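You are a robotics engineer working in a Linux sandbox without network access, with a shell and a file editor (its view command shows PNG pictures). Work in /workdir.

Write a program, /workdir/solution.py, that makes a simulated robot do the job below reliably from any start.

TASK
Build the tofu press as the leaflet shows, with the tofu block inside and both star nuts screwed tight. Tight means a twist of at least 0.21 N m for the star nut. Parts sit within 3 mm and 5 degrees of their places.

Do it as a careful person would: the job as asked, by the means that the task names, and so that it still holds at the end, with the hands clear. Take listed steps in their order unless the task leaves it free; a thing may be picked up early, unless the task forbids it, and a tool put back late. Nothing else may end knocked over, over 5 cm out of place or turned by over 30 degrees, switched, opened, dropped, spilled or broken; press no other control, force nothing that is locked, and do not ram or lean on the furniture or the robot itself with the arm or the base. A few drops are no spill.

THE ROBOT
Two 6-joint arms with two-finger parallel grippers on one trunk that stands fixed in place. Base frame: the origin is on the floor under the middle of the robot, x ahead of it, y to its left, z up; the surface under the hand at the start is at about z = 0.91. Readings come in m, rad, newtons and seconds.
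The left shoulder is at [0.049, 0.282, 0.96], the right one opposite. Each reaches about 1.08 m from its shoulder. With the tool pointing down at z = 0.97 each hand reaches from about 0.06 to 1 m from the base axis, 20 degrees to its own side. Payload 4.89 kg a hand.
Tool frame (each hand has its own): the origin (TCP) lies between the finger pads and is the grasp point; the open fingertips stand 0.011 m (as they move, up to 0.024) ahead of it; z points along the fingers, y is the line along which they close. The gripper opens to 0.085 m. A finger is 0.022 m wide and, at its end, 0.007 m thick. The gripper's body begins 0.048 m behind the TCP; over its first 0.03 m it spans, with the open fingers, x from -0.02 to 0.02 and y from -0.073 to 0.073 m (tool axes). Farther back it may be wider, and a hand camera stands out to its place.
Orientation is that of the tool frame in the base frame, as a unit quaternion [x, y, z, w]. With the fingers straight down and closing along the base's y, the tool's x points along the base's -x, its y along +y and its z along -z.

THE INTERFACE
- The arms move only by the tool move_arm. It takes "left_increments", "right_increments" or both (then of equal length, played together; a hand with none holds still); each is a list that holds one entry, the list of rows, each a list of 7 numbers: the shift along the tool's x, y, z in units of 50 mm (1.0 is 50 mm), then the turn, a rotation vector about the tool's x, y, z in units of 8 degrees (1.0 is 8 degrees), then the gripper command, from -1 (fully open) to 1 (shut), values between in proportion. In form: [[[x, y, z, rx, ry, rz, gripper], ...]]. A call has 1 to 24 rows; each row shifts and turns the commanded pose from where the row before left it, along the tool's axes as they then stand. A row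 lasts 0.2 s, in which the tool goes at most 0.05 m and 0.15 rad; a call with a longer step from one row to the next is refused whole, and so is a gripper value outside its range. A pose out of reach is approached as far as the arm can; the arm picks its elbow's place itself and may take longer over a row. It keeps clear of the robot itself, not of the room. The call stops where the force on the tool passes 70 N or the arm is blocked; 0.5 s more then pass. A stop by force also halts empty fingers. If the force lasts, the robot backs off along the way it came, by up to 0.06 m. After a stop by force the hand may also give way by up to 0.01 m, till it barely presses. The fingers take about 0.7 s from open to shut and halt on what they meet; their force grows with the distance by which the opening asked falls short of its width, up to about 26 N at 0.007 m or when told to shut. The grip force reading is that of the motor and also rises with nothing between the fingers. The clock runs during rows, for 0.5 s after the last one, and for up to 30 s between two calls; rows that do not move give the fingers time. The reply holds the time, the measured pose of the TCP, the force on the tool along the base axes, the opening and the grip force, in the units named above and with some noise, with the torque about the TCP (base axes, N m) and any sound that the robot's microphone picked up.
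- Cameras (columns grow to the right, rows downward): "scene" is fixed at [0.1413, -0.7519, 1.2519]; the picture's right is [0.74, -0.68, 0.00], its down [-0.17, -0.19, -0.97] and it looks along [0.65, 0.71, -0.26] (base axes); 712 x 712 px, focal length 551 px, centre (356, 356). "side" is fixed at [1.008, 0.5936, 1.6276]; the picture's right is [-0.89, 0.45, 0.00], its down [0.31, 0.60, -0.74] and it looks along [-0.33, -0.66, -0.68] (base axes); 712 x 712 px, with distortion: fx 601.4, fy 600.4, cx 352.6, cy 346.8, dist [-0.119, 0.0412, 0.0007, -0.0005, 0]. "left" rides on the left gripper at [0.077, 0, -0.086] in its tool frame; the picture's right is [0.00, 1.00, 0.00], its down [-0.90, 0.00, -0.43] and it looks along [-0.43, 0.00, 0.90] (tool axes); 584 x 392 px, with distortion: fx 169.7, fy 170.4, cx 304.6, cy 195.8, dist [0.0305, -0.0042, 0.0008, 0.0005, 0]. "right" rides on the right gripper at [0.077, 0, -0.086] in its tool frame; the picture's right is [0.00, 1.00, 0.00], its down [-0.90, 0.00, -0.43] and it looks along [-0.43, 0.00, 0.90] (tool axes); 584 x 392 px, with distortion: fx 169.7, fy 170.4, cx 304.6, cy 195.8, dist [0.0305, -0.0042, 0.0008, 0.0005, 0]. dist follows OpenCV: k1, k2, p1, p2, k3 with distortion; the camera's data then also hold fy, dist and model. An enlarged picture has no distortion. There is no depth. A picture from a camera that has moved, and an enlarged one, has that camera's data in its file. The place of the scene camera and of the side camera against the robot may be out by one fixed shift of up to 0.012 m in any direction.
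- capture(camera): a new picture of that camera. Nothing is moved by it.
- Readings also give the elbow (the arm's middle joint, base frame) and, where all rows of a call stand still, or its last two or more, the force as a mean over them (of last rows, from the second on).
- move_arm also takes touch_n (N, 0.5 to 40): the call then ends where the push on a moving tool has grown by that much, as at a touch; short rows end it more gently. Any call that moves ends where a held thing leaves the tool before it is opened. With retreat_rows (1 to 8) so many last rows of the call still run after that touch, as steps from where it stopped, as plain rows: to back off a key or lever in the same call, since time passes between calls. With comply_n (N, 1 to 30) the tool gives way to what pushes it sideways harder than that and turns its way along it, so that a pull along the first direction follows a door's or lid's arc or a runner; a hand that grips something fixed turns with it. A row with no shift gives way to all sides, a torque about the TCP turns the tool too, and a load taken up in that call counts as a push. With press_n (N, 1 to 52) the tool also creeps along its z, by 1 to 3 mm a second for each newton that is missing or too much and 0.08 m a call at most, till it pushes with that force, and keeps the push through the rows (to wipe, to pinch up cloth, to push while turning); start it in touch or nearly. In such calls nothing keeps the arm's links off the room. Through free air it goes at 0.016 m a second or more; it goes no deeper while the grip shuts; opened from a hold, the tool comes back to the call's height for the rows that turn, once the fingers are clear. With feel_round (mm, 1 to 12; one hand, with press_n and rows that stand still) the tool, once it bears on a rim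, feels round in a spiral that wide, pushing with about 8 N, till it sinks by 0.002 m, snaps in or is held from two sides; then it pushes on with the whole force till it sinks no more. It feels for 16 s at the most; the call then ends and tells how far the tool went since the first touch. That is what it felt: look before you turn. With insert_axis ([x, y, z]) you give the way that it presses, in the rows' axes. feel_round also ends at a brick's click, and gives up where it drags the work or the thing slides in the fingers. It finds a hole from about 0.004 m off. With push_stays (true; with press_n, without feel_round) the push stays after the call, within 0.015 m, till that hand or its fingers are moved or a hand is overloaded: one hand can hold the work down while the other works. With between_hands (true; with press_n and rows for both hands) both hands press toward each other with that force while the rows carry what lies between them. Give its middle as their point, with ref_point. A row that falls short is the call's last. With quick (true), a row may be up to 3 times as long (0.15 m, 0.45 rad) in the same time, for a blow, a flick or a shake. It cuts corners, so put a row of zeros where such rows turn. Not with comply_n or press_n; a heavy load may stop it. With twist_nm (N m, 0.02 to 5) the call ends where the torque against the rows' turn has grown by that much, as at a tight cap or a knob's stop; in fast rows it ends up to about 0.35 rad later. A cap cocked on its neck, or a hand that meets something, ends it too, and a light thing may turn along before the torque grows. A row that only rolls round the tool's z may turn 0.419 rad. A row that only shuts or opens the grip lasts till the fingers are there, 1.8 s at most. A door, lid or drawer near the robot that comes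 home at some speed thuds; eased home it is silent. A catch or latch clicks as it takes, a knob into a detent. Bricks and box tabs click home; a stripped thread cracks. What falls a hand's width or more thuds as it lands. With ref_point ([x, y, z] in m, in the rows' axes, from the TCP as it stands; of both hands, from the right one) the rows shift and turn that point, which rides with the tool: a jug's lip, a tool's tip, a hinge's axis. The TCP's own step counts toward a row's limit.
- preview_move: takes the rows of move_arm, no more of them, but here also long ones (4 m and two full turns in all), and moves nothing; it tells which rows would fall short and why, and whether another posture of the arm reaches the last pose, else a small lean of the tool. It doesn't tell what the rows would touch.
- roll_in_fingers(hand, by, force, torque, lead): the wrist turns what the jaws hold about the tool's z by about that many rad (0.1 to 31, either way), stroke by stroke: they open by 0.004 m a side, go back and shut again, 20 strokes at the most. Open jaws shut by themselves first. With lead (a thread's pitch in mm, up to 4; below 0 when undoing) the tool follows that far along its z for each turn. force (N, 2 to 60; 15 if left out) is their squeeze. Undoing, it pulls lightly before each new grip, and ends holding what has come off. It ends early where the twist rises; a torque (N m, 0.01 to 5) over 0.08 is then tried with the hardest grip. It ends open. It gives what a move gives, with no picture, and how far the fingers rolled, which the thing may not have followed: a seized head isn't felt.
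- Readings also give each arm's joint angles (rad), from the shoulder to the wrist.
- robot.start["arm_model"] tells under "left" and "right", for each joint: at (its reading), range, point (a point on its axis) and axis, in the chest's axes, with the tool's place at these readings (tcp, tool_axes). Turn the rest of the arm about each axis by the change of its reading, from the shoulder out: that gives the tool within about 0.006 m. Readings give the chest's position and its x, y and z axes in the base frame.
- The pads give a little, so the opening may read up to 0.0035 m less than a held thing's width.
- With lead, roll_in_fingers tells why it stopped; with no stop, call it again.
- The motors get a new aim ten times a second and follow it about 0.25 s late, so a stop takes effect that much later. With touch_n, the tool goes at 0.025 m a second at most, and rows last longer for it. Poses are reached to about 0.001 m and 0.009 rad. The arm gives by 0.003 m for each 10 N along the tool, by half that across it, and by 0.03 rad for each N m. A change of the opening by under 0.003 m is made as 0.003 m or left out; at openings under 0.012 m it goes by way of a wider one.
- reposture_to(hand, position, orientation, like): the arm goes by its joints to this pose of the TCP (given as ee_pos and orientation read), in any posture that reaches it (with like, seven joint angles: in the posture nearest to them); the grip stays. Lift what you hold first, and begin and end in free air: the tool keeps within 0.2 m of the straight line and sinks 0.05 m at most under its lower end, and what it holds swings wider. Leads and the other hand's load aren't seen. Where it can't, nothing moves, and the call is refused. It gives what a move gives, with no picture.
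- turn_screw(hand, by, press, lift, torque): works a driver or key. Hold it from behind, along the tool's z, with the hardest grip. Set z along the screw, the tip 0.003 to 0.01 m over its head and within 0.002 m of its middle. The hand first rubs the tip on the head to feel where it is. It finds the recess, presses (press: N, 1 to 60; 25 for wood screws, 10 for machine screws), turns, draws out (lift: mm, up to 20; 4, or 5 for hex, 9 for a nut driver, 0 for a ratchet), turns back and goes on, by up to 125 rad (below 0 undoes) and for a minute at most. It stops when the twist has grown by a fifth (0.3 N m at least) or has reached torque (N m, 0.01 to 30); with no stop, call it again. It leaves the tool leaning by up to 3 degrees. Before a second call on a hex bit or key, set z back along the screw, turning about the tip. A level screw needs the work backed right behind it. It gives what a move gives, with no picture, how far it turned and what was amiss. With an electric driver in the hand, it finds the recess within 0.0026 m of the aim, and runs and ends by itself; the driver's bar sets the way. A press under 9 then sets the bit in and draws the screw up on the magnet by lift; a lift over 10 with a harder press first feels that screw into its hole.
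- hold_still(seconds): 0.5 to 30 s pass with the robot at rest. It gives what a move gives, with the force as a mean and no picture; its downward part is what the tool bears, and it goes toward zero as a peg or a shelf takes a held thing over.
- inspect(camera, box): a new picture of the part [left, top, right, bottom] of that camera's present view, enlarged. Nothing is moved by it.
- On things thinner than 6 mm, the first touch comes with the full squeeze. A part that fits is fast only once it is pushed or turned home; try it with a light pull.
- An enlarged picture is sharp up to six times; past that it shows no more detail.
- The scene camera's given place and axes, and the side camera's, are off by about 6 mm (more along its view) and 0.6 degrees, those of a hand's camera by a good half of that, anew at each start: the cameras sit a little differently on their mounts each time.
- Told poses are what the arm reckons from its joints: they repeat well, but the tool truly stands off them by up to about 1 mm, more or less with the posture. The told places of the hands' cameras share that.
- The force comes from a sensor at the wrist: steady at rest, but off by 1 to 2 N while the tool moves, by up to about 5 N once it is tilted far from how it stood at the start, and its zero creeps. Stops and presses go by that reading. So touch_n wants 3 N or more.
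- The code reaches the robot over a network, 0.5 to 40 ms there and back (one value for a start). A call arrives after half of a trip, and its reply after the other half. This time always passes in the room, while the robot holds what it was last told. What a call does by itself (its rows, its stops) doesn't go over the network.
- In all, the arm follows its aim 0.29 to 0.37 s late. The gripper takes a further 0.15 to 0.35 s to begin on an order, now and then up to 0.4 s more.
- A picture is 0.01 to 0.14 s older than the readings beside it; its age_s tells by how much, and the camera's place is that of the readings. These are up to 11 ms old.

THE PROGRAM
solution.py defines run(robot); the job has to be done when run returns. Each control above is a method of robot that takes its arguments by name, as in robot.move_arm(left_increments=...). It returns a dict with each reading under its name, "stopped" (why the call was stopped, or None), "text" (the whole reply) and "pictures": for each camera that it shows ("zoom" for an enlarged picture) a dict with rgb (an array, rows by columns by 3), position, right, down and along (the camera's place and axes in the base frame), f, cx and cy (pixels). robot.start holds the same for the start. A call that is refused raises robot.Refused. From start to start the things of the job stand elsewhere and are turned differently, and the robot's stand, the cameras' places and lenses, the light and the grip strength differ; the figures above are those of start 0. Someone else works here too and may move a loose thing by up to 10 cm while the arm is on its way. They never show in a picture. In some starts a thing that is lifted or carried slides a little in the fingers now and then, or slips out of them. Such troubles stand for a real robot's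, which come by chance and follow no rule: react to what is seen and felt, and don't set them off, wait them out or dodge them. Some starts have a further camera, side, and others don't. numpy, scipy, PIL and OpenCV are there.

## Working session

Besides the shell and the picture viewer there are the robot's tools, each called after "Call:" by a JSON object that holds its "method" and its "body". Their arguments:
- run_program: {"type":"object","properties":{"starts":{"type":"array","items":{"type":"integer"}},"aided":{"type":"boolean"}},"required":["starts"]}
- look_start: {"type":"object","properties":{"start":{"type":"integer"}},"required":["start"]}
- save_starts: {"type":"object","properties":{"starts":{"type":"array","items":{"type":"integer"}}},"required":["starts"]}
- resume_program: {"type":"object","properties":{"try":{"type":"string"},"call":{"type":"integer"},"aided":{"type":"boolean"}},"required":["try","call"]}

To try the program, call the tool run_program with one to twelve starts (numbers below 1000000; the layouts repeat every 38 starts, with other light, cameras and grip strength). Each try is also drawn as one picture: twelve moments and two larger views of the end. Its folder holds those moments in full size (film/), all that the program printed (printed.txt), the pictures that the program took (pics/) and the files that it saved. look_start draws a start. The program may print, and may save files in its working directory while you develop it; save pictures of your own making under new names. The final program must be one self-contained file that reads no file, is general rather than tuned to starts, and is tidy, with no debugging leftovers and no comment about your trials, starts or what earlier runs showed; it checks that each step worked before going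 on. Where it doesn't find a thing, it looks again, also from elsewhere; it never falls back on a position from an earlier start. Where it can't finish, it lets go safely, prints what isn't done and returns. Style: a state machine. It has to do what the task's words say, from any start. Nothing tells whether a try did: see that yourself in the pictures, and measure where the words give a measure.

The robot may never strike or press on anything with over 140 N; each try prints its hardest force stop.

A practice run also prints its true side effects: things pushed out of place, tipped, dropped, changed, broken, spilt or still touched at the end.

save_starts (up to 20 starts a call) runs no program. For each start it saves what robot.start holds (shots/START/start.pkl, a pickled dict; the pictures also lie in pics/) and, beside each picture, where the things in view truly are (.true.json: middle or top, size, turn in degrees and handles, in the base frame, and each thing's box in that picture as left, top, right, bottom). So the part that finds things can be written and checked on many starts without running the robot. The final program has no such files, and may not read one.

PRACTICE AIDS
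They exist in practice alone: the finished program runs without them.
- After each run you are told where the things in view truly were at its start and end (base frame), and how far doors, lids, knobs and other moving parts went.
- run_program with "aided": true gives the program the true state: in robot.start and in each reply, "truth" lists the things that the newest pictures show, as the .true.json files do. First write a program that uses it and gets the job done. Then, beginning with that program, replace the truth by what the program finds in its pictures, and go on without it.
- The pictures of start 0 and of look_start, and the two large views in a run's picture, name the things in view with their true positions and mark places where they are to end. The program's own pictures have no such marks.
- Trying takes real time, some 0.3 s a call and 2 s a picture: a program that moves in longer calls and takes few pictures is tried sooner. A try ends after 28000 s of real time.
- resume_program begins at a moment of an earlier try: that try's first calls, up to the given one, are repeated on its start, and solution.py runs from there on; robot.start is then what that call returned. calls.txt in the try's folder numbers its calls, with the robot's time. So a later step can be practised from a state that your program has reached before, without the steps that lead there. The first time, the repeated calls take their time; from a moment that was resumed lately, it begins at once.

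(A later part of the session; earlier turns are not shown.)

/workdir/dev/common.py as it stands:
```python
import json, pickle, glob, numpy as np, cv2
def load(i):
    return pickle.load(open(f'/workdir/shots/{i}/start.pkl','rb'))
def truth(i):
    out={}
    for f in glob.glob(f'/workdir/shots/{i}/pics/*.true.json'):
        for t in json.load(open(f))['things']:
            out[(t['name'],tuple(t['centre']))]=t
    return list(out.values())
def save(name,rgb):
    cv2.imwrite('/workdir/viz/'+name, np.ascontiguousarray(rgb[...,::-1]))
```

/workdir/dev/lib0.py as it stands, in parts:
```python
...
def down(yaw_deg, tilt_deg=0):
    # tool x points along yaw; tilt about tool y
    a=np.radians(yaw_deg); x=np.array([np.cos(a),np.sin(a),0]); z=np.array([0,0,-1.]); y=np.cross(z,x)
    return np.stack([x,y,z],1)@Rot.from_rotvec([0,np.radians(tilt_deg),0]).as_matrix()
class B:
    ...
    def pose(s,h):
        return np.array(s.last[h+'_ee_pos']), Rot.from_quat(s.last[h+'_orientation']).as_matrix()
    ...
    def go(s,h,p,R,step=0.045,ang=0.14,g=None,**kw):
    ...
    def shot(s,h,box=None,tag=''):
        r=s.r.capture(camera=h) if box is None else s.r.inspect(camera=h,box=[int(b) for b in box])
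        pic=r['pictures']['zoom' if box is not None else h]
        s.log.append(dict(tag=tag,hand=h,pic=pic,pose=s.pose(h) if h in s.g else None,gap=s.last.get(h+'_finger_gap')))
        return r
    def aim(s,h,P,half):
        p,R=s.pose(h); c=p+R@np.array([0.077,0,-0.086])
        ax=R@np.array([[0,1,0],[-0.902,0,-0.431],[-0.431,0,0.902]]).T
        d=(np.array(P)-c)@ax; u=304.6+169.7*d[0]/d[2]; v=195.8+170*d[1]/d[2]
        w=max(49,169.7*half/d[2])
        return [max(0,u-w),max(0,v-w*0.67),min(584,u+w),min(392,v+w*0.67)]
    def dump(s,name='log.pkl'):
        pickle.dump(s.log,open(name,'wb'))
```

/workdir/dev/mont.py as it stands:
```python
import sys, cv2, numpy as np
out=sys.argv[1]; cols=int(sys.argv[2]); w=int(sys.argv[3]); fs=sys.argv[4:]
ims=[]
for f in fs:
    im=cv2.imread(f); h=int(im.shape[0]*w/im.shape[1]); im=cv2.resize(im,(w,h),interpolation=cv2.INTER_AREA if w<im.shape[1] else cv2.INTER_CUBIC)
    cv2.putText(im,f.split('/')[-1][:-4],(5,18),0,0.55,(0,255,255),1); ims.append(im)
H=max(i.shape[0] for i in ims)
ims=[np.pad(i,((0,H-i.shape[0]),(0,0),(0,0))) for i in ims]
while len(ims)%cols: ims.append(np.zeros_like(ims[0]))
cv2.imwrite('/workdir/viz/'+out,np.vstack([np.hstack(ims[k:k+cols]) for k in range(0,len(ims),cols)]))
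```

```bash
cd /workdir && cut -c1-420 runs/005_start33/printed.txt | head -60; ls runs/005_start33/pics
```

```text
/workdir/runs/005_start33 ['.link', 'solution.py', 'printed.txt', 'pics']
dict_keys(['press base', 'long mould board', 'short mould board', 'drain grid', 'tofu block', 'pressing lid', 'press bar', 'star nut', 'trivet', 'measuring jug', 'tofu dish', 'press leaflet'])
right go [ 0.5  -0.25  1.2 ] err mm [ 0.1  0.1 -0.4] deg [-0.11 -0.11  0.  ] None t 1.5 F [1.3, -0.7, 0.7] gap 0.0851 0.1 []
2.0675904750823975 time_s: 1.5
left_ee_pos: [0.425, 0.2104, 1.2615]
left_orientation: [0.0, 1.0, 0.0, 0.0]
left_contact_force: [-0.1, -0.3, -0.2]
left_wrist_torque: [0.02, -0.01, 0.0]
left_finger_gap: 0.0851
left_gripper_force: 0.2
left_joint angles: [0.197, -0.171, 0.0, 1.419, 1.246, 1.571, 0.197]
left_elbow: [-0.013, 0.427, 1.379]
right_ee_pos: [0.5001, -0.2499, 1.1996]
right_orientation: [0.0, 1.0, -0.001, 0.001]
right_contact_force: [1.3, -0.7, 0.7]
right_wrist_torque: [0.11, 0.2, 0.0]
right_finger_gap: 0.0851
right_gripper_force: 0.1
right_joint angles: [0.082, -0.084, 0.0, 1.506, 1.424, 1.573, 0.08]
right_elbow: [0.0239, -0.4159, 1.3839]
right joints allow a turn about the tool's z of: [2.967, -3.142]
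chest position: [-0.0, 0.0, 0.96]
chest axes: [[1.0, 0.0, 0.0], [0.0, 1.0, 0.0], [0.0, 0.0, 1.0]] dict_keys(['stopped', 'text', 'time_s', 'left_ee_pos', 'left_orientation', 'left_contact_force', 'left_wrist_torque', 'left_finger_gap', 'left_gripper_force', 'left_joint angles', 'left_elbow', 'right_ee_pos', 'right_orientation', 'right_contact_force', 'right_wrist_torque', 'right_finger_gap', 'right_gripper_force', 'right_joint angles', 'right_elbow', 
right go [ 0.5  -0.25  1.2 ] err mm [0.  0.2 0.5] deg [-0.   -0.11  0.  ] None t 2.4 F [0.7, -1.0, 0.2] gap 0.0851 0.0 []
right go [ 0.5  -0.25  1.2 ] err mm [-0.1 -0.2 -0.4] deg [0.34 0.23 0.  ] None t 3.2 F [0.3, 0.0, 0.1] gap 0.0851 0.0 []
right go [ 0.5  -0.25  1.2 ] err mm [0.1 0.  0.6] deg [-0.   -0.11  0.  ] None t 4.0 F [0.7, -0.4, 0.3] gap 0.0851 0.0 []
right grip -1 gap 0.0851 force 0.0 t 4.8
[ 0.5    -0.2499  1.2006]
right grip -1 gap 0.0851 force 0.1 t 5.7
[ 0.5    -0.2499  1.2006]
right grip -0.5 gap 0.0644 force 0.1 t 6.9
right grip 0 gap 0.0423 force 0.0 t 8.1
right grip 0.5 gap 0.0213 force 0.2 t 9.3
right grip 0.7 gap 0.0123 force 0.0 t 10.4
right grip 0.8 gap 0.0087 force 0.0 t 11.8
right grip 0.9 gap 0.0048 force 0.0 t 13.5
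right grip 1 gap 0.0 force 27.2 t 14.5
right grip 0.5 gap 0.0207 force 0.1 t 15.9
right grip 0.48 gap 0.0207 force 0.0 t 16.8
right grip 0.45 gap 0.0241 force 0.1 t 18.2
right grip 0.2 gap 0.0339 force 0.0 t 19.4
right grip -1 gap 0.0851 force 0.1 t 21.1
1.2176103591918945 taken dict_keys(['stopped', 'text', 'taken', 'truth', 'pictures'])
0.8534388542175293 5.88 times; it has an f, cx and cy of its own {'position': array([ 0.4239, -0.2501,  1.2867]), 'right': array([-6.e-04,  1.e+00,  0.e+00]), 'down': array([9.024e-01, 5.000e-04, 4.309e-01]), 'along': array([ 4.309e-01,  3.000e-04, -9.024e-01]), 'f': 998.0, 'cx': 318.9, 'cy': 787.4, 'age_s': 0.013, 'rgb': (391, 584, 3)}
0.9720187187194824 4.01 times; it has an f, cx and cy of its own {'position': array([ 0.4239, -0.2501,  1.2867]), 'right': array([-6.e-04,  1.e+00,  0.e+00]), 'down': array([9.024e-01, 5.000e-04, 4.309e-01]), 'along': array([ 4.309e-01,  3.000e-04, -9.024e-01]), 'f': 679.9, 'cx': 310.3, 'cy': 533.7, 'age_s': 0.033, 'rgb': (391, 584, 3)}
0.7939600944519043 2.96 times; it has an f, cx and cy of its own {'position': array([ 0.4239, -0.2501,  1.2867]), 'right': array([-6.e-04,  1.e+00,  0.e+00]), 'down': array([9.024e-01, 5.000e-04, 4.309e-01]), 'along': array([ 4.309e-01,  3.000e-04, -9.024e-01]), 'f': 501.9, 'cx': 305.5, 'cy': 565.8, 'age_s': 0.02, 'rgb': (391, 584, 3)}
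0.978609561920166 1.03 times; it has an f, cx and cy of its own {'position': array([ 0.4239, -0.2501,  1.2867]), 'right': array([-6.e-04,  1.e+00,  1.e-04]), 'down': array([9.024e-01, 5.000e-04, 4.309e-01]), 'along': array([ 4.309e-01,  3.000e-04, -9.024e-01]), 'f': 175.5, 'cx': 302.4, 'cy': 196.0, 'age_s': 0.04, 'rgb': (391, 584, 3)}
0.6971127986907959 13.31 times; it has an f, cx and cy of its own {'position': array([ 0.4239, -0.2501,  1.2867]), 'right': array([-6.e-04,  1.e+00,  1.e-04]), 'down': array([9.024e-01, 5.000e-04, 4.309e-01]), 'along': array([ 4.309e-01,  3.000e-04, -9.024e-01]), 'f': 2259.1, 'cx': 352.9, 'cy': 1259.9, 'age_s': 0.027, 'rgb': (391, 584, 3)}
left hand would fall short: row 1 (row 1: joint 3 at its end (1 is at the shoulder); short by 0.206 m and 0.0 rad; no clear posture reaches the last pose from here) dict_keys(['stopped', 'text', 'left hand would fall short', 'truth', 'pictures'])
time_s: 22.2
left_ee_pos: [0.425, 0.2103, 1.2615]
left_orientation: [0.0, 1.0, 0.0, 0.0]
left_contact_force: [0.2, -0.5, -0.3]
left_mean force: [0.16, -0.51, -0.25]
left_wrist_torque: [0.06, 0.02, -0.01]
left_finger_gap: 0.0851
left_gripper_force: 0.1
left_joint angles: [0.197, -0.171, 0.0, 1.419, 1.246, 1.571, 0.197]
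left_elbow: [-0.013, 0.427, 1.379]
right_ee_pos: [0.5, -0.2499, 1.2006]
000_left.json
000_left.png
000_right.json
000_right.png
000_scene.json
000_scene.png
000_side.json
000_side.png
022_right.json
022_right.png
023_zoom.json
023_zoom.png
024_zoom.json
024_zoom.png
025_zoom.json
025_zoom.png
026_zoom.json
026_zoom.png
027_zoom.json
027_zoom.png
```

```bash
cd /workdir && cat > solution.py <<'EOF'
import sys,os,time
sys.path.insert(0,'/workdir/dev')
import numpy as np
from lib0 import *
def run(robot):
    b=B(robot)
    T={}
    for t in robot.start['truth'] : T.setdefault(t['name'],[]).append(t)
    p0,R0=b.pose('left')
    cmd=np.zeros(3)
    for d,nz in [((0,0,10),0),((0,0,0),0),((0,0,0),4),((0,0,.2),0),((0,0,.2),0),((0,0,.2),0),((0,0,.2),0),((0,0,-.2),0),((0,0,-.2),0),((0,0,-.2),0),((0,0,-.2),0),((0,.2,0),0),((0,.2,0),0),((0,.2,0),0),((0,.2,0),0),((0,-.5,0),0),((0,-.5,0),0),((.5,0,0),0),((.5,0,0),0),((-.5,0,0),0),((-.5,0,0),0),((-20,0,0),0),((20,0,0),4),((0,20,0),0),((0,-20,0),4),((0,0,-20),0),((0,0,20),4),((0,0,20),0),((0,0,0),0),((0,0,0),0)]:
        cmd+=d
        b.last=robot.move_arm(left_increments=[[[d[0]/50,d[1]/50,d[2]/50,0,0,0,-1]]+[[0,0,0,0,0,0,-1]]*nz])
        p,R=b.pose('left')
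        print(d,nz,'err',np.round(R0.T@(p-p0)*1e3-cmd,2),b.last['left_orientation'],b.last['left_joint angles'],b.last['left_contact_force'])
    def view(h,P,yaw,z,off,half,tag):
        P=np.array(P,float); R=down(yaw); p=np.array([P[0],P[1],z])+R[:,0]*off
        b.go(h,p,R); b.shot(h,b.aim(h,P,half),tag)
    b.go('left',[0.4,0.45,1.25],down(180))
    for n,half in [('drain grid',0.065),('pressing lid',0.065),('star nut',0.03),('tofu block',0.08)]:
        t=T[n][0]
        y0=(t['yaw']%90)+90
        for yaw,off in [(y0,-0.077),(y0,0.02),(y0+90,0.02),(y0+180,0.0)]:
            if yaw>=340: yaw-=270
            view('right',t['centre'],yaw,1.0 if n!='pressing lid' else 1.02,off,half,n)
    b.go('right',[0.4,-0.2,1.2],down(180))
    b.go('right',[0.3,-0.45,1.25],down(180))
    for n,half,z in [('press bar',0.125,1.07),('press base',0.135,1.075),('long mould board',0.085,1.06),('short mould board',0.07,1.06)]:
        t=T[n][0]
        y0=(t['yaw']%90)+90
        for yaw,off in [(y0,-0.077),(y0,0.03),(y0+90,0.03),(y0+180,-0.03)]:
            view('left',t['centre'],yaw,z,off,half,n)
    b.dump()
EOF
```

```text
(no output)
```

Call:
{"method": "run_program", "body": {"starts": [33], "aided": true}}

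```text
start 33: the program ran to its end; ended at 124 s after 97 calls; force stops 0; side effects: none; picture: runs/006_start33/film.png
truly, at the start (base frame, m): press base middle [0.608, -0.014, 0.967], turned 46.0 degrees; long mould board middle [0.755, 0.133, 0.943], turned -133.0 degrees; short mould board middle [0.691, 0.194, 0.94], turned -133.0 degrees; long mould board middle [0.787, 0.103, 0.943], turned -133.0 degrees; short mould board middle [0.723, 0.164, 0.94], turned -133.0 degrees; drain grid middle [0.391, -0.247, 0.914], turned -151.0 degrees; tofu block middle [0.395, -0.04, 0.931], turned -131.0 degrees; pressing lid middle [0.462, -0.141, 0.926], turned -37.0 degrees; press bar middle [0.515, 0.108, 0.917], turned -135.0 degrees; star nut middle [0.357, -0.146, 0.921], turned 142.0 degrees; star nut middle [0.291, -0.166, 0.921], turned 150.0 degrees; trivet middle [0.566, -0.325, 0.919], turned -135.0 degrees; measuring jug middle [0.728, -0.162, 0.982], turned -105.0 degrees; tofu dish middle [0.395, -0.04, 0.915], turned -131.0 degrees; press leaflet middle [0.803, -0.423, 1.043], turned -135.0 degrees
truly, at the end (base frame, m): press base middle [0.608, -0.014, 0.967], turned 46.0 degrees; long mould board middle [0.755, 0.133, 0.943], turned -133.0 degrees; short mould board middle [0.691, 0.194, 0.94], turned -133.0 degrees; long mould board middle [0.787, 0.103, 0.943], turned -133.0 degrees; short mould board middle [0.723, 0.164, 0.94], turned -133.0 degrees; drain grid middle [0.391, -0.247, 0.914], turned -151.0 degrees; tofu block middle [0.395, -0.04, 0.931], turned -131.0 degrees; pressing lid middle [0.462, -0.141, 0.926], turned -37.0 degrees; press bar middle [0.515, 0.108, 0.917], turned -135.0 degrees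; star nut middle [0.357, -0.146, 0.921], turned 142.0 degrees; star nut middle [0.291, -0.166, 0.921], turned 150.0 degrees; board rack middle [0.739, 0.149, 0.916], turned -133.0 degrees; kitchen scale tare button middle [0.777, 0.008, 0.929], slid to -0.0 (shut 0.0, open 0.002); lid middle [0.963, 0.185, 1.093], turned -135.0 degrees; soy sauce bottle middle [0.963, 0.185, 1.004], turned -135.0 degrees; kitchen scale middle [0.877, -0.014, 0.919], turned -135.0 degrees
truly, parts that move: kitchen scale tare button slides from 0 (shut) to 2 (open) mm: -0 at the start, -0 to -0 on the way, -0 at the end
0.395 -0.04   1.   ] err mm [0.1 0.  0.3] deg [-0.04 -0.11  0.4 ] None t 73.0 F [0.2, -0.5, -0.1] gap 0.0851 0.1 []
right go [ 0.4 -0.2  1.2] err mm [-0.9 -0.8 -0.1] deg [ 0.34 -0.11 -0.46] None t 77.2 F [-0.1, -0.6, 0.1] gap 0.0851 0.1 []
right go [ 0.3  -0.45  1.25] err mm [0.1 0.7 0.5] deg [-0.23 -0.34  0.23] None t 79.2 F [0.5, 0.4, 0.6] gap 0.0851 0.1 []
left go [0.5694 0.0536 1.07  ] err mm [ 0.15 -0.35  0.  ] deg [ 0.13  0.32 -0.18] None t 82.1 F [0.0, -0.2, -0.7] gap 0.0851 0.2 []
left go [0.4938 0.1292 1.07  ] err mm [-0.09  0.39 -1.6 ] deg [-0.39 -0.34 -0.03] None t 83.3 F [0.1, -0.1, 0.1] gap 0.0851 0.0 []
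left go [0.4938 0.0868 1.07  ] err mm [ 0.21 -0.29  0.5 ] deg [0.36 0.03 0.28] None t 86.4 F [0.5, 0.4, -0.4] gap 0.0851 0.1 []
left go [0.4938 0.1292 1.07  ] err mm [ 0.41 -0.11 -0.2 ] deg [0.04 0.11 0.08] None t 89.4 F [0.4, -0.2, 0.0] gap 0.0851 0.1 []
left go [ 0.6634 -0.0675  1.075 ] err mm [-0.59 -0.31 -0.1 ] deg [ 0.11 -0.04 -0.41] None t 94.7 F [0.1, 0.0, 0.0] gap 0.0851 0.2 []
left go [0.5864 0.0068 1.075 ] err mm [-0.42 -0.04 -0.8 ] deg [-0.3  -0.13  0.21] None t 96.1 F [0.6, -0.1, 0.0] gap 0.0851 0.0 []
left go [ 0.5872 -0.0356  1.075 ] err mm [-0.16  0.58  0.7 ] deg [0.11 0.04 0.05] None t 99.1 F [0.3, -0.2, 0.2] gap 0.0851 0.1 []
left go [0.5864 0.0068 1.075 ] err mm [ 0.28 -0.34 -0.7 ] deg [-0.26 -0.02 -0.05] None t 102.2 F [0.4, -0.2, -0.4] gap 0.0851 0.2 []
left go [0.8113 0.0805 1.06  ] err mm [0.09 0.21 0.1 ] deg [ 0.19  0.17 -0.07] None t 107.4 F [0.0, -0.5, 0.3] gap 0.0851 0.1 []
left go [0.7331 0.1535 1.06  ] err mm [-0.26 -0.76 -0.6 ] deg [-0.19 -0.17  0.08] None t 108.8 F [0.3, 0.0, 0.8] gap 0.0851 0.1 []
left go [0.7345 0.1111 1.06  ] err mm [ 0.86  0.34 -0.9 ] deg [0.42 0.18 0.03] None t 111.9 F [0.2, 0.1, -0.5] gap 0.0851 0.1 []
left go [0.7331 0.1535 1.06  ] err mm [0.04 0.24 0.3 ] deg [-0.11  0.04  0.18] None t 114.9 F [0.4, -0.4, -0.1] gap 0.0851 0.0 []
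left go [0.7473 0.1415 1.06  ] err mm [-12.51  11.11   0.8 ] deg [ 9.0000e-02 -2.0000e-01 -1.5263e+02] None t 116.4 F [0.2, -0.1, -0.4] gap 0.0851 0.0 []
left go [0.6691 0.2145 1.06  ] err mm [ 65.74 -61.86   0.8 ] deg [ 9.0000e-02 -2.0000e-01 -1.5274e+02] None t 117.2 F [0.6, 0.0, -0.3] gap 0.0851 0.1 []
left go [0.6705 0.1721 1.06  ] err mm [ 0.36  0.94 -1.  ] deg [-0.41  0.07  0.39] None t 120.8 F [0.9, -0.3, -0.4] gap 0.0851 0.1 []
left go [0.6691 0.2145 1.06  ] err mm [-0.36 -0.36  0.8 ] deg [-0.19 -0.17 -0.18] None t 123.9 F [0.0, 0.0, -0.4] gap 0.0851 0.1 []
```

```bash
cd /workdir && head -30 runs/006_start33/printed.txt; python3 dev/mont.py a.png 4 500 $(ls runs/006_start33/pics/*zoom.png | head -16); python3 dev/mont.py b.png 4 500 $(ls runs/006_start33/pics/*zoom.png | tail -16)
```

```text
(0, 0, 10) 0 err [-0.1 -0.2  0. ] [0.0, 1.0, 0.0, 0.0] [0.197, -0.18, 0.0, 1.452, 1.272, 1.571, 0.199] [-0.2, -0.4, 0.7]
(0, 0, 0) 0 err [-0.1 -0.1  0. ] [0.0, 1.0, 0.0, 0.0] [0.197, -0.18, 0.0, 1.45, 1.272, 1.571, 0.199] [-0.2, -0.5, 0.7]
(0, 0, 0) 4 err [-0.1 -0.1  0. ] [0.0, 1.0, 0.0, 0.0] [0.197, -0.178, 0.0, 1.45, 1.272, 1.571, 0.199] [0.0, -0.3, 0.5]
(0, 0, 0.2) 0 err [-0.1 -0.1 -0.2] [0.0, 1.0, 0.0, 0.0] [0.197, -0.178, 0.0, 1.45, 1.272, 1.571, 0.199] [-0.3, -0.4, 0.3]
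(0, 0, 0.2) 0 err [-0.1 -0.1 -0.4] [0.0, 1.0, 0.0, 0.0] [0.197, -0.18, 0.0, 1.45, 1.272, 1.571, 0.199] [-0.3, -0.4, 0.2]
(0, 0, 0.2) 0 err [ 0.1 -0.4  0.2] [0.0, 1.0, 0.0, 0.0] [0.197, -0.18, 0.0, 1.454, 1.274, 1.571, 0.199] [-0.2, -0.3, 0.5]
(0, 0, 0.2) 0 err [ 0.1 -0.4 -0.1] [0.0, 1.0, 0.0, 0.0] [0.197, -0.18, 0.0, 1.454, 1.274, 1.571, 0.199] [0.0, -0.1, 0.2]
(0, 0, -0.2) 0 err [ 0.1 -0.4  0.2] [0.0, 1.0, 0.0, 0.0] [0.197, -0.18, 0.0, 1.454, 1.274, 1.571, 0.199] [0.0, -0.3, 0.2]
(0, 0, -0.2) 0 err [ 0.1 -0.4  0.4] [0.0, 1.0, 0.0, 0.0] [0.197, -0.18, 0.0, 1.454, 1.274, 1.571, 0.199] [-0.1, -0.2, 0.3]
(0, 0, -0.2) 0 err [-0.1 -0.1 -0.1] [0.0, 1.0, 0.0, 0.0] [0.197, -0.178, 0.0, 1.45, 1.272, 1.571, 0.199] [-0.2, -0.1, -0.1]
(0, 0, -0.2) 0 err [-0.2 -0.1  0.2] [0.0, 1.0, 0.0, 0.0] [0.197, -0.178, 0.0, 1.45, 1.272, 1.571, 0.199] [-0.2, 0.0, -0.2]
(0, 0.2, 0) 0 err [-0.2 -0.3  0.1] [0.0, 1.0, 0.0, 0.0] [0.197, -0.178, 0.0, 1.45, 1.272, 1.571, 0.199] [-0.3, -0.5, -0.1]
(0, 0.2, 0) 0 err [-0.2 -0.5  0.1] [0.0, 1.0, 0.0, 0.0] [0.197, -0.178, 0.0, 1.45, 1.272, 1.571, 0.199] [-0.2, -0.3, 0.0]
(0, 0.2, 0) 0 err [-0.6 -0.1  0. ] [0.0, 1.0, 0.0, 0.0] [0.195, -0.178, 0.0, 1.45, 1.272, 1.571, 0.195] [-0.1, -0.1, 0.1]
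(0, 0.2, 0) 0 err [-0.6 -0.3  0. ] [0.0, 1.0, 0.0, 0.0] [0.195, -0.178, 0.0, 1.45, 1.272, 1.571, 0.195] [-0.3, -0.2, 0.2]
(0, -0.5, 0) 0 err [-0.6  0.2  0. ] [0.0, 1.0, 0.0, 0.0] [0.195, -0.178, 0.0, 1.45, 1.272, 1.571, 0.195] [-0.1, -0.5, 0.2]
(0, -0.5, 0) 0 err [0.3 0.  0.1] [0.0, 1.0, 0.0, 0.0] [0.197, -0.178, 0.0, 1.45, 1.272, 1.571, 0.199] [-0.1, 0.0, 0.2]
(0.5, 0, 0) 0 err [-0.3  0.   0.1] [0.0, 1.0, 0.0, 0.0] [0.197, -0.178, 0.0, 1.45, 1.272, 1.571, 0.199] [-0.1, 0.1, 0.1]
(0.5, 0, 0) 0 err [-0.1  0.6 -0.3] [0.0, 1.0, 0.0, 0.0] [0.197, -0.182, 0.0, 1.452, 1.272, 1.571, 0.197] [0.5, -0.1, 0.0]
(-0.5, 0, 0) 0 err [-0.2  0.1 -0.2] [0.0, 1.0, 0.0, 0.0] [0.197, -0.178, 0.0, 1.45, 1.272, 1.571, 0.199] [0.2, -0.2, 0.3]
(-0.5, 0, 0) 0 err [ 0.2  0.1 -0.1] [0.0, 1.0, 0.0, 0.0] [0.197, -0.178, 0.0, 1.45, 1.272, 1.571, 0.199] [0.1, 0.0, 0.3]
(-20, 0, 0) 0 err [ 0.2  0.4 -0.4] [0.0, 1.0, 0.0, -0.001] [0.188, -0.136, 0.0, 1.415, 1.278, 1.571, 0.188] [0.0, 0.1, -0.6]
(20, 0, 0) 4 err [-0.5 -0.1  0.1] [0.0, 1.0, 0.0, 0.0] [0.197, -0.178, 0.0, 1.45, 1.272, 1.571, 0.199] [0.3, -0.3, -0.2]
(0, 20, 0) 0 err [0.5 0.5 0.3] [0.0, 1.0, -0.001, 0.0] [0.147, -0.204, 0.0, 1.471, 1.267, 1.569, 0.147] [0.5, -0.3, -0.5]
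(0, -20, 0) 4 err [-0.1 -0.2  0.1] [0.0, 1.0, 0.0, 0.0] [0.197, -0.178, 0.0, 1.45, 1.272, 1.571, 0.199] [0.3, 0.3, 0.2]
(0, 0, -20) 0 err [0.2 0.  0.1] [0.0, 1.0, 0.0, 0.0] [0.197, -0.164, 0.0, 1.388, 1.222, 1.571, 0.199] [0.0, 0.3, -0.8]
(0, 0, 20) 4 err [0.4 0.  0.4] [0.0, 1.0, 0.0, 0.0] [0.197, -0.18, 0.0, 1.452, 1.272, 1.571, 0.199] [0.1, -0.1, 0.0]
(0, 0, 20) 0 err [ 0.3  0.1 -0.1] [0.0, 1.0, 0.0, 0.0] [0.199, -0.192, 0.0, 1.515, 1.321, 1.571, 0.199] [0.0, 0.0, -0.1]
(0, 0, 0) 0 err [0.1 0.1 0. ] [0.0, 1.0, 0.0, 0.0] [0.197, -0.192, 0.0, 1.515, 1.323, 1.571, 0.199] [0.0, 0.0, 0.1]
(0, 0, 0) 0 err [0.  0.1 0. ] [0.0, 1.0, 0.0, 0.0] [0.197, -0.192, 0.0, 1.515, 1.323, 1.571, 0.199] [0.0, 0.0, -0.1]
```

View /workdir/viz/a.png

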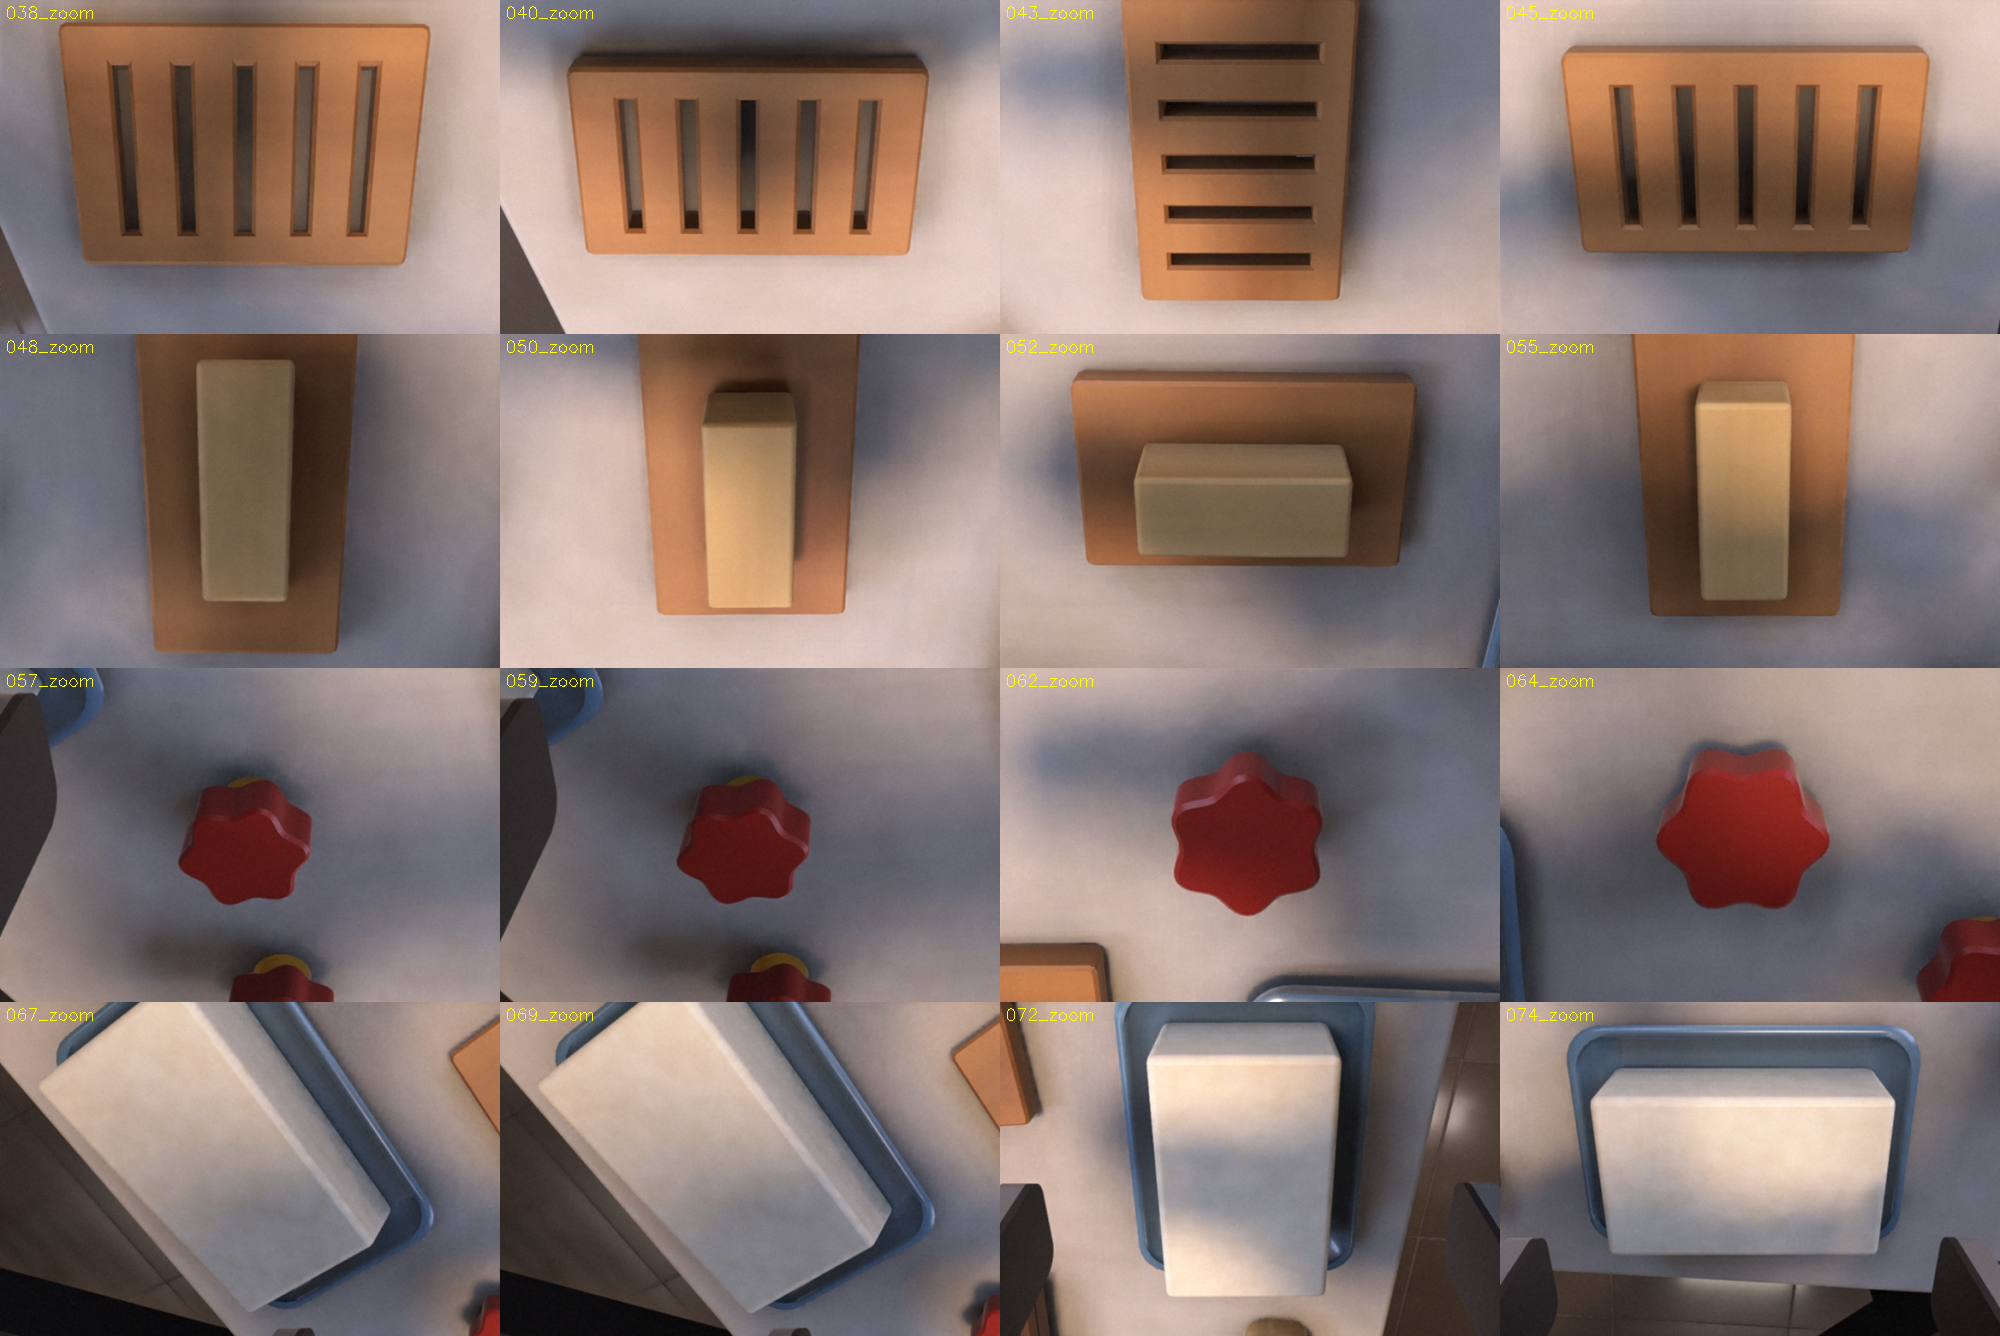

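View /workdir/viz/b.png

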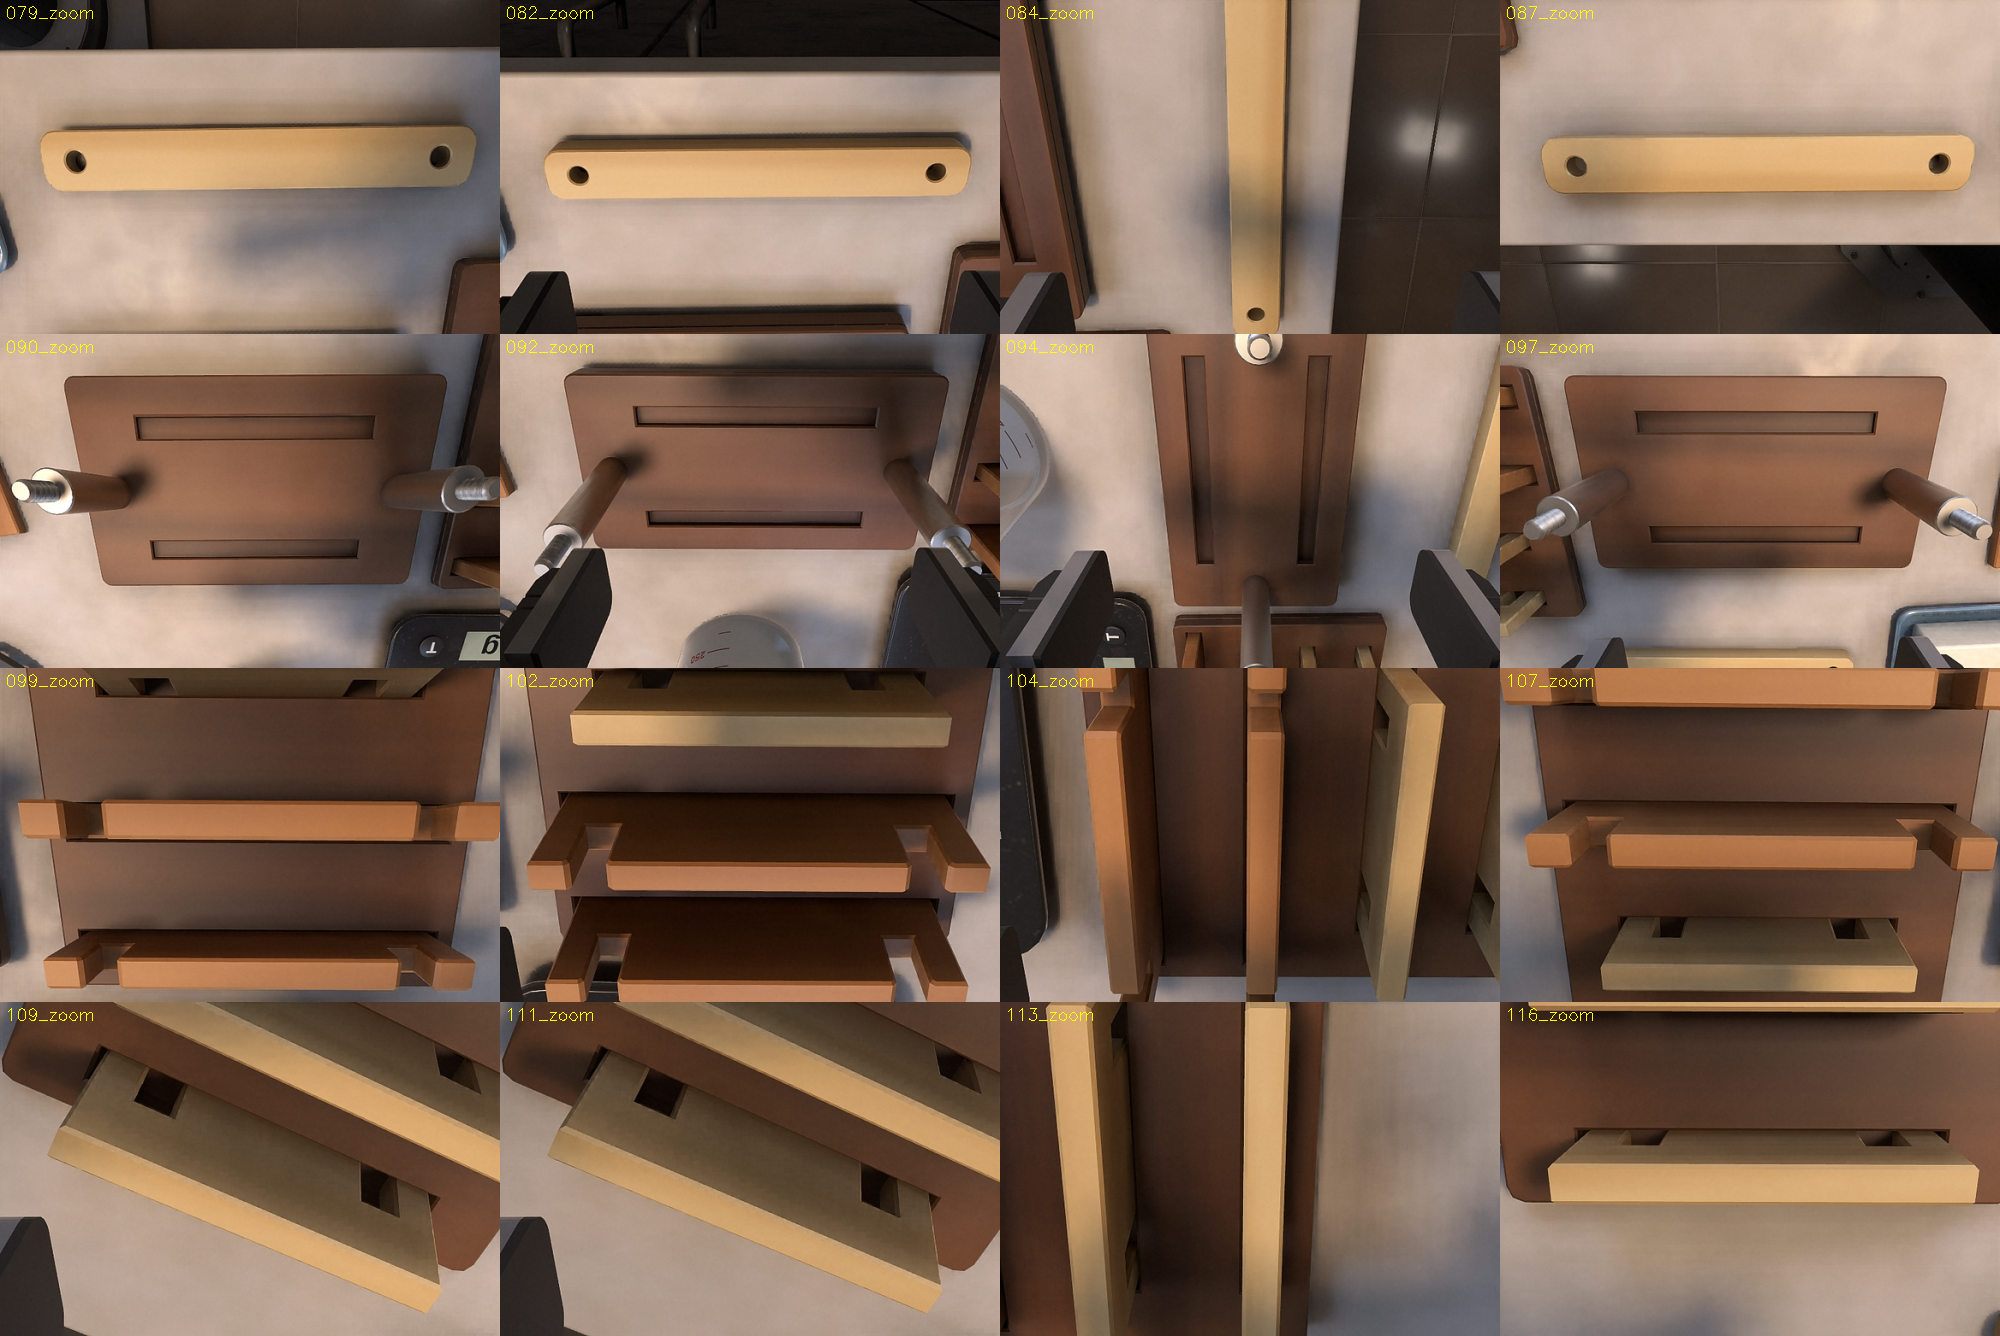

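```bash
cd /workdir && cat > dev/rect.py <<'EOF'
import sys,pickle,numpy as np,cv2
from common import save
def project(pic,P):
    A=np.stack([pic['right'],pic['down'],pic['along']],1)
    d=(P-pic['position'])@A; x=d[...,0]/d[...,2]; y=d[...,1]/d[...,2]
    if 'dist' in pic:
        k1,k2,p1,p2,k3=pic['dist']; r2=x*x+y*y; k=1+r2*(k1+r2*(k2+r2*k3))
        x,y=x*k+2*p1*x*y+p2*(r2+2*x*x),y*k+p1*(r2+2*y*y)+2*p2*x*y
    return np.stack([pic['f']*x+pic['cx'],pic.get('fy',pic['f'])*y+pic['cy']],-1)
def rect(pic,c,yaw,z,w,h,s):
    a=np.radians(yaw); ex=np.array([np.cos(a),np.sin(a),0]); ey=np.array([-np.sin(a),np.cos(a),0])
    u,v=np.meshgrid(np.arange(-w*s,w*s)/s,np.arange(-h*s,h*s)/s)
    P=np.array([c[0],c[1],z])+u[...,None]*ex/1e3-v[...,None]*ey/1e3
    q=project(pic,P).astype(np.float32)-0.5
    im=cv2.remap(pic['rgb'],q[...,0],q[...,1],cv2.INTER_CUBIC)
    for x in range(-w//10*10+10,w,10):
        X=int((x+w)*s); cv2.line(im,(X,0),(X,10),(0,255,0),1); cv2.putText(im,str(x),(X-10,22),0,0.35,(0,255,0),1)
    for y in range(-h//10*10+10,h,10):
        Y=int((h-y)*s); cv2.line(im,(0,Y),(10,Y),(0,255,0),1); cv2.putText(im,str(y),(12,Y+4),0,0.35,(0,255,0),1)
    return im
if __name__=='__main__':
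    L=pickle.load(open('/workdir/runs/006_start33/log.pkl','rb'))
    B=[l['pic'] for l in L if l['tag']=='press base']
    save('a.png',np.vstack([cv2.convertScaleAbs(rect(B[k],[0.608,-0.014],46,0.928,120,66,7),alpha=1.3) for k in (0,3)]))
EOF
cd dev && python3 rect.py
```

```text
(no output)
```

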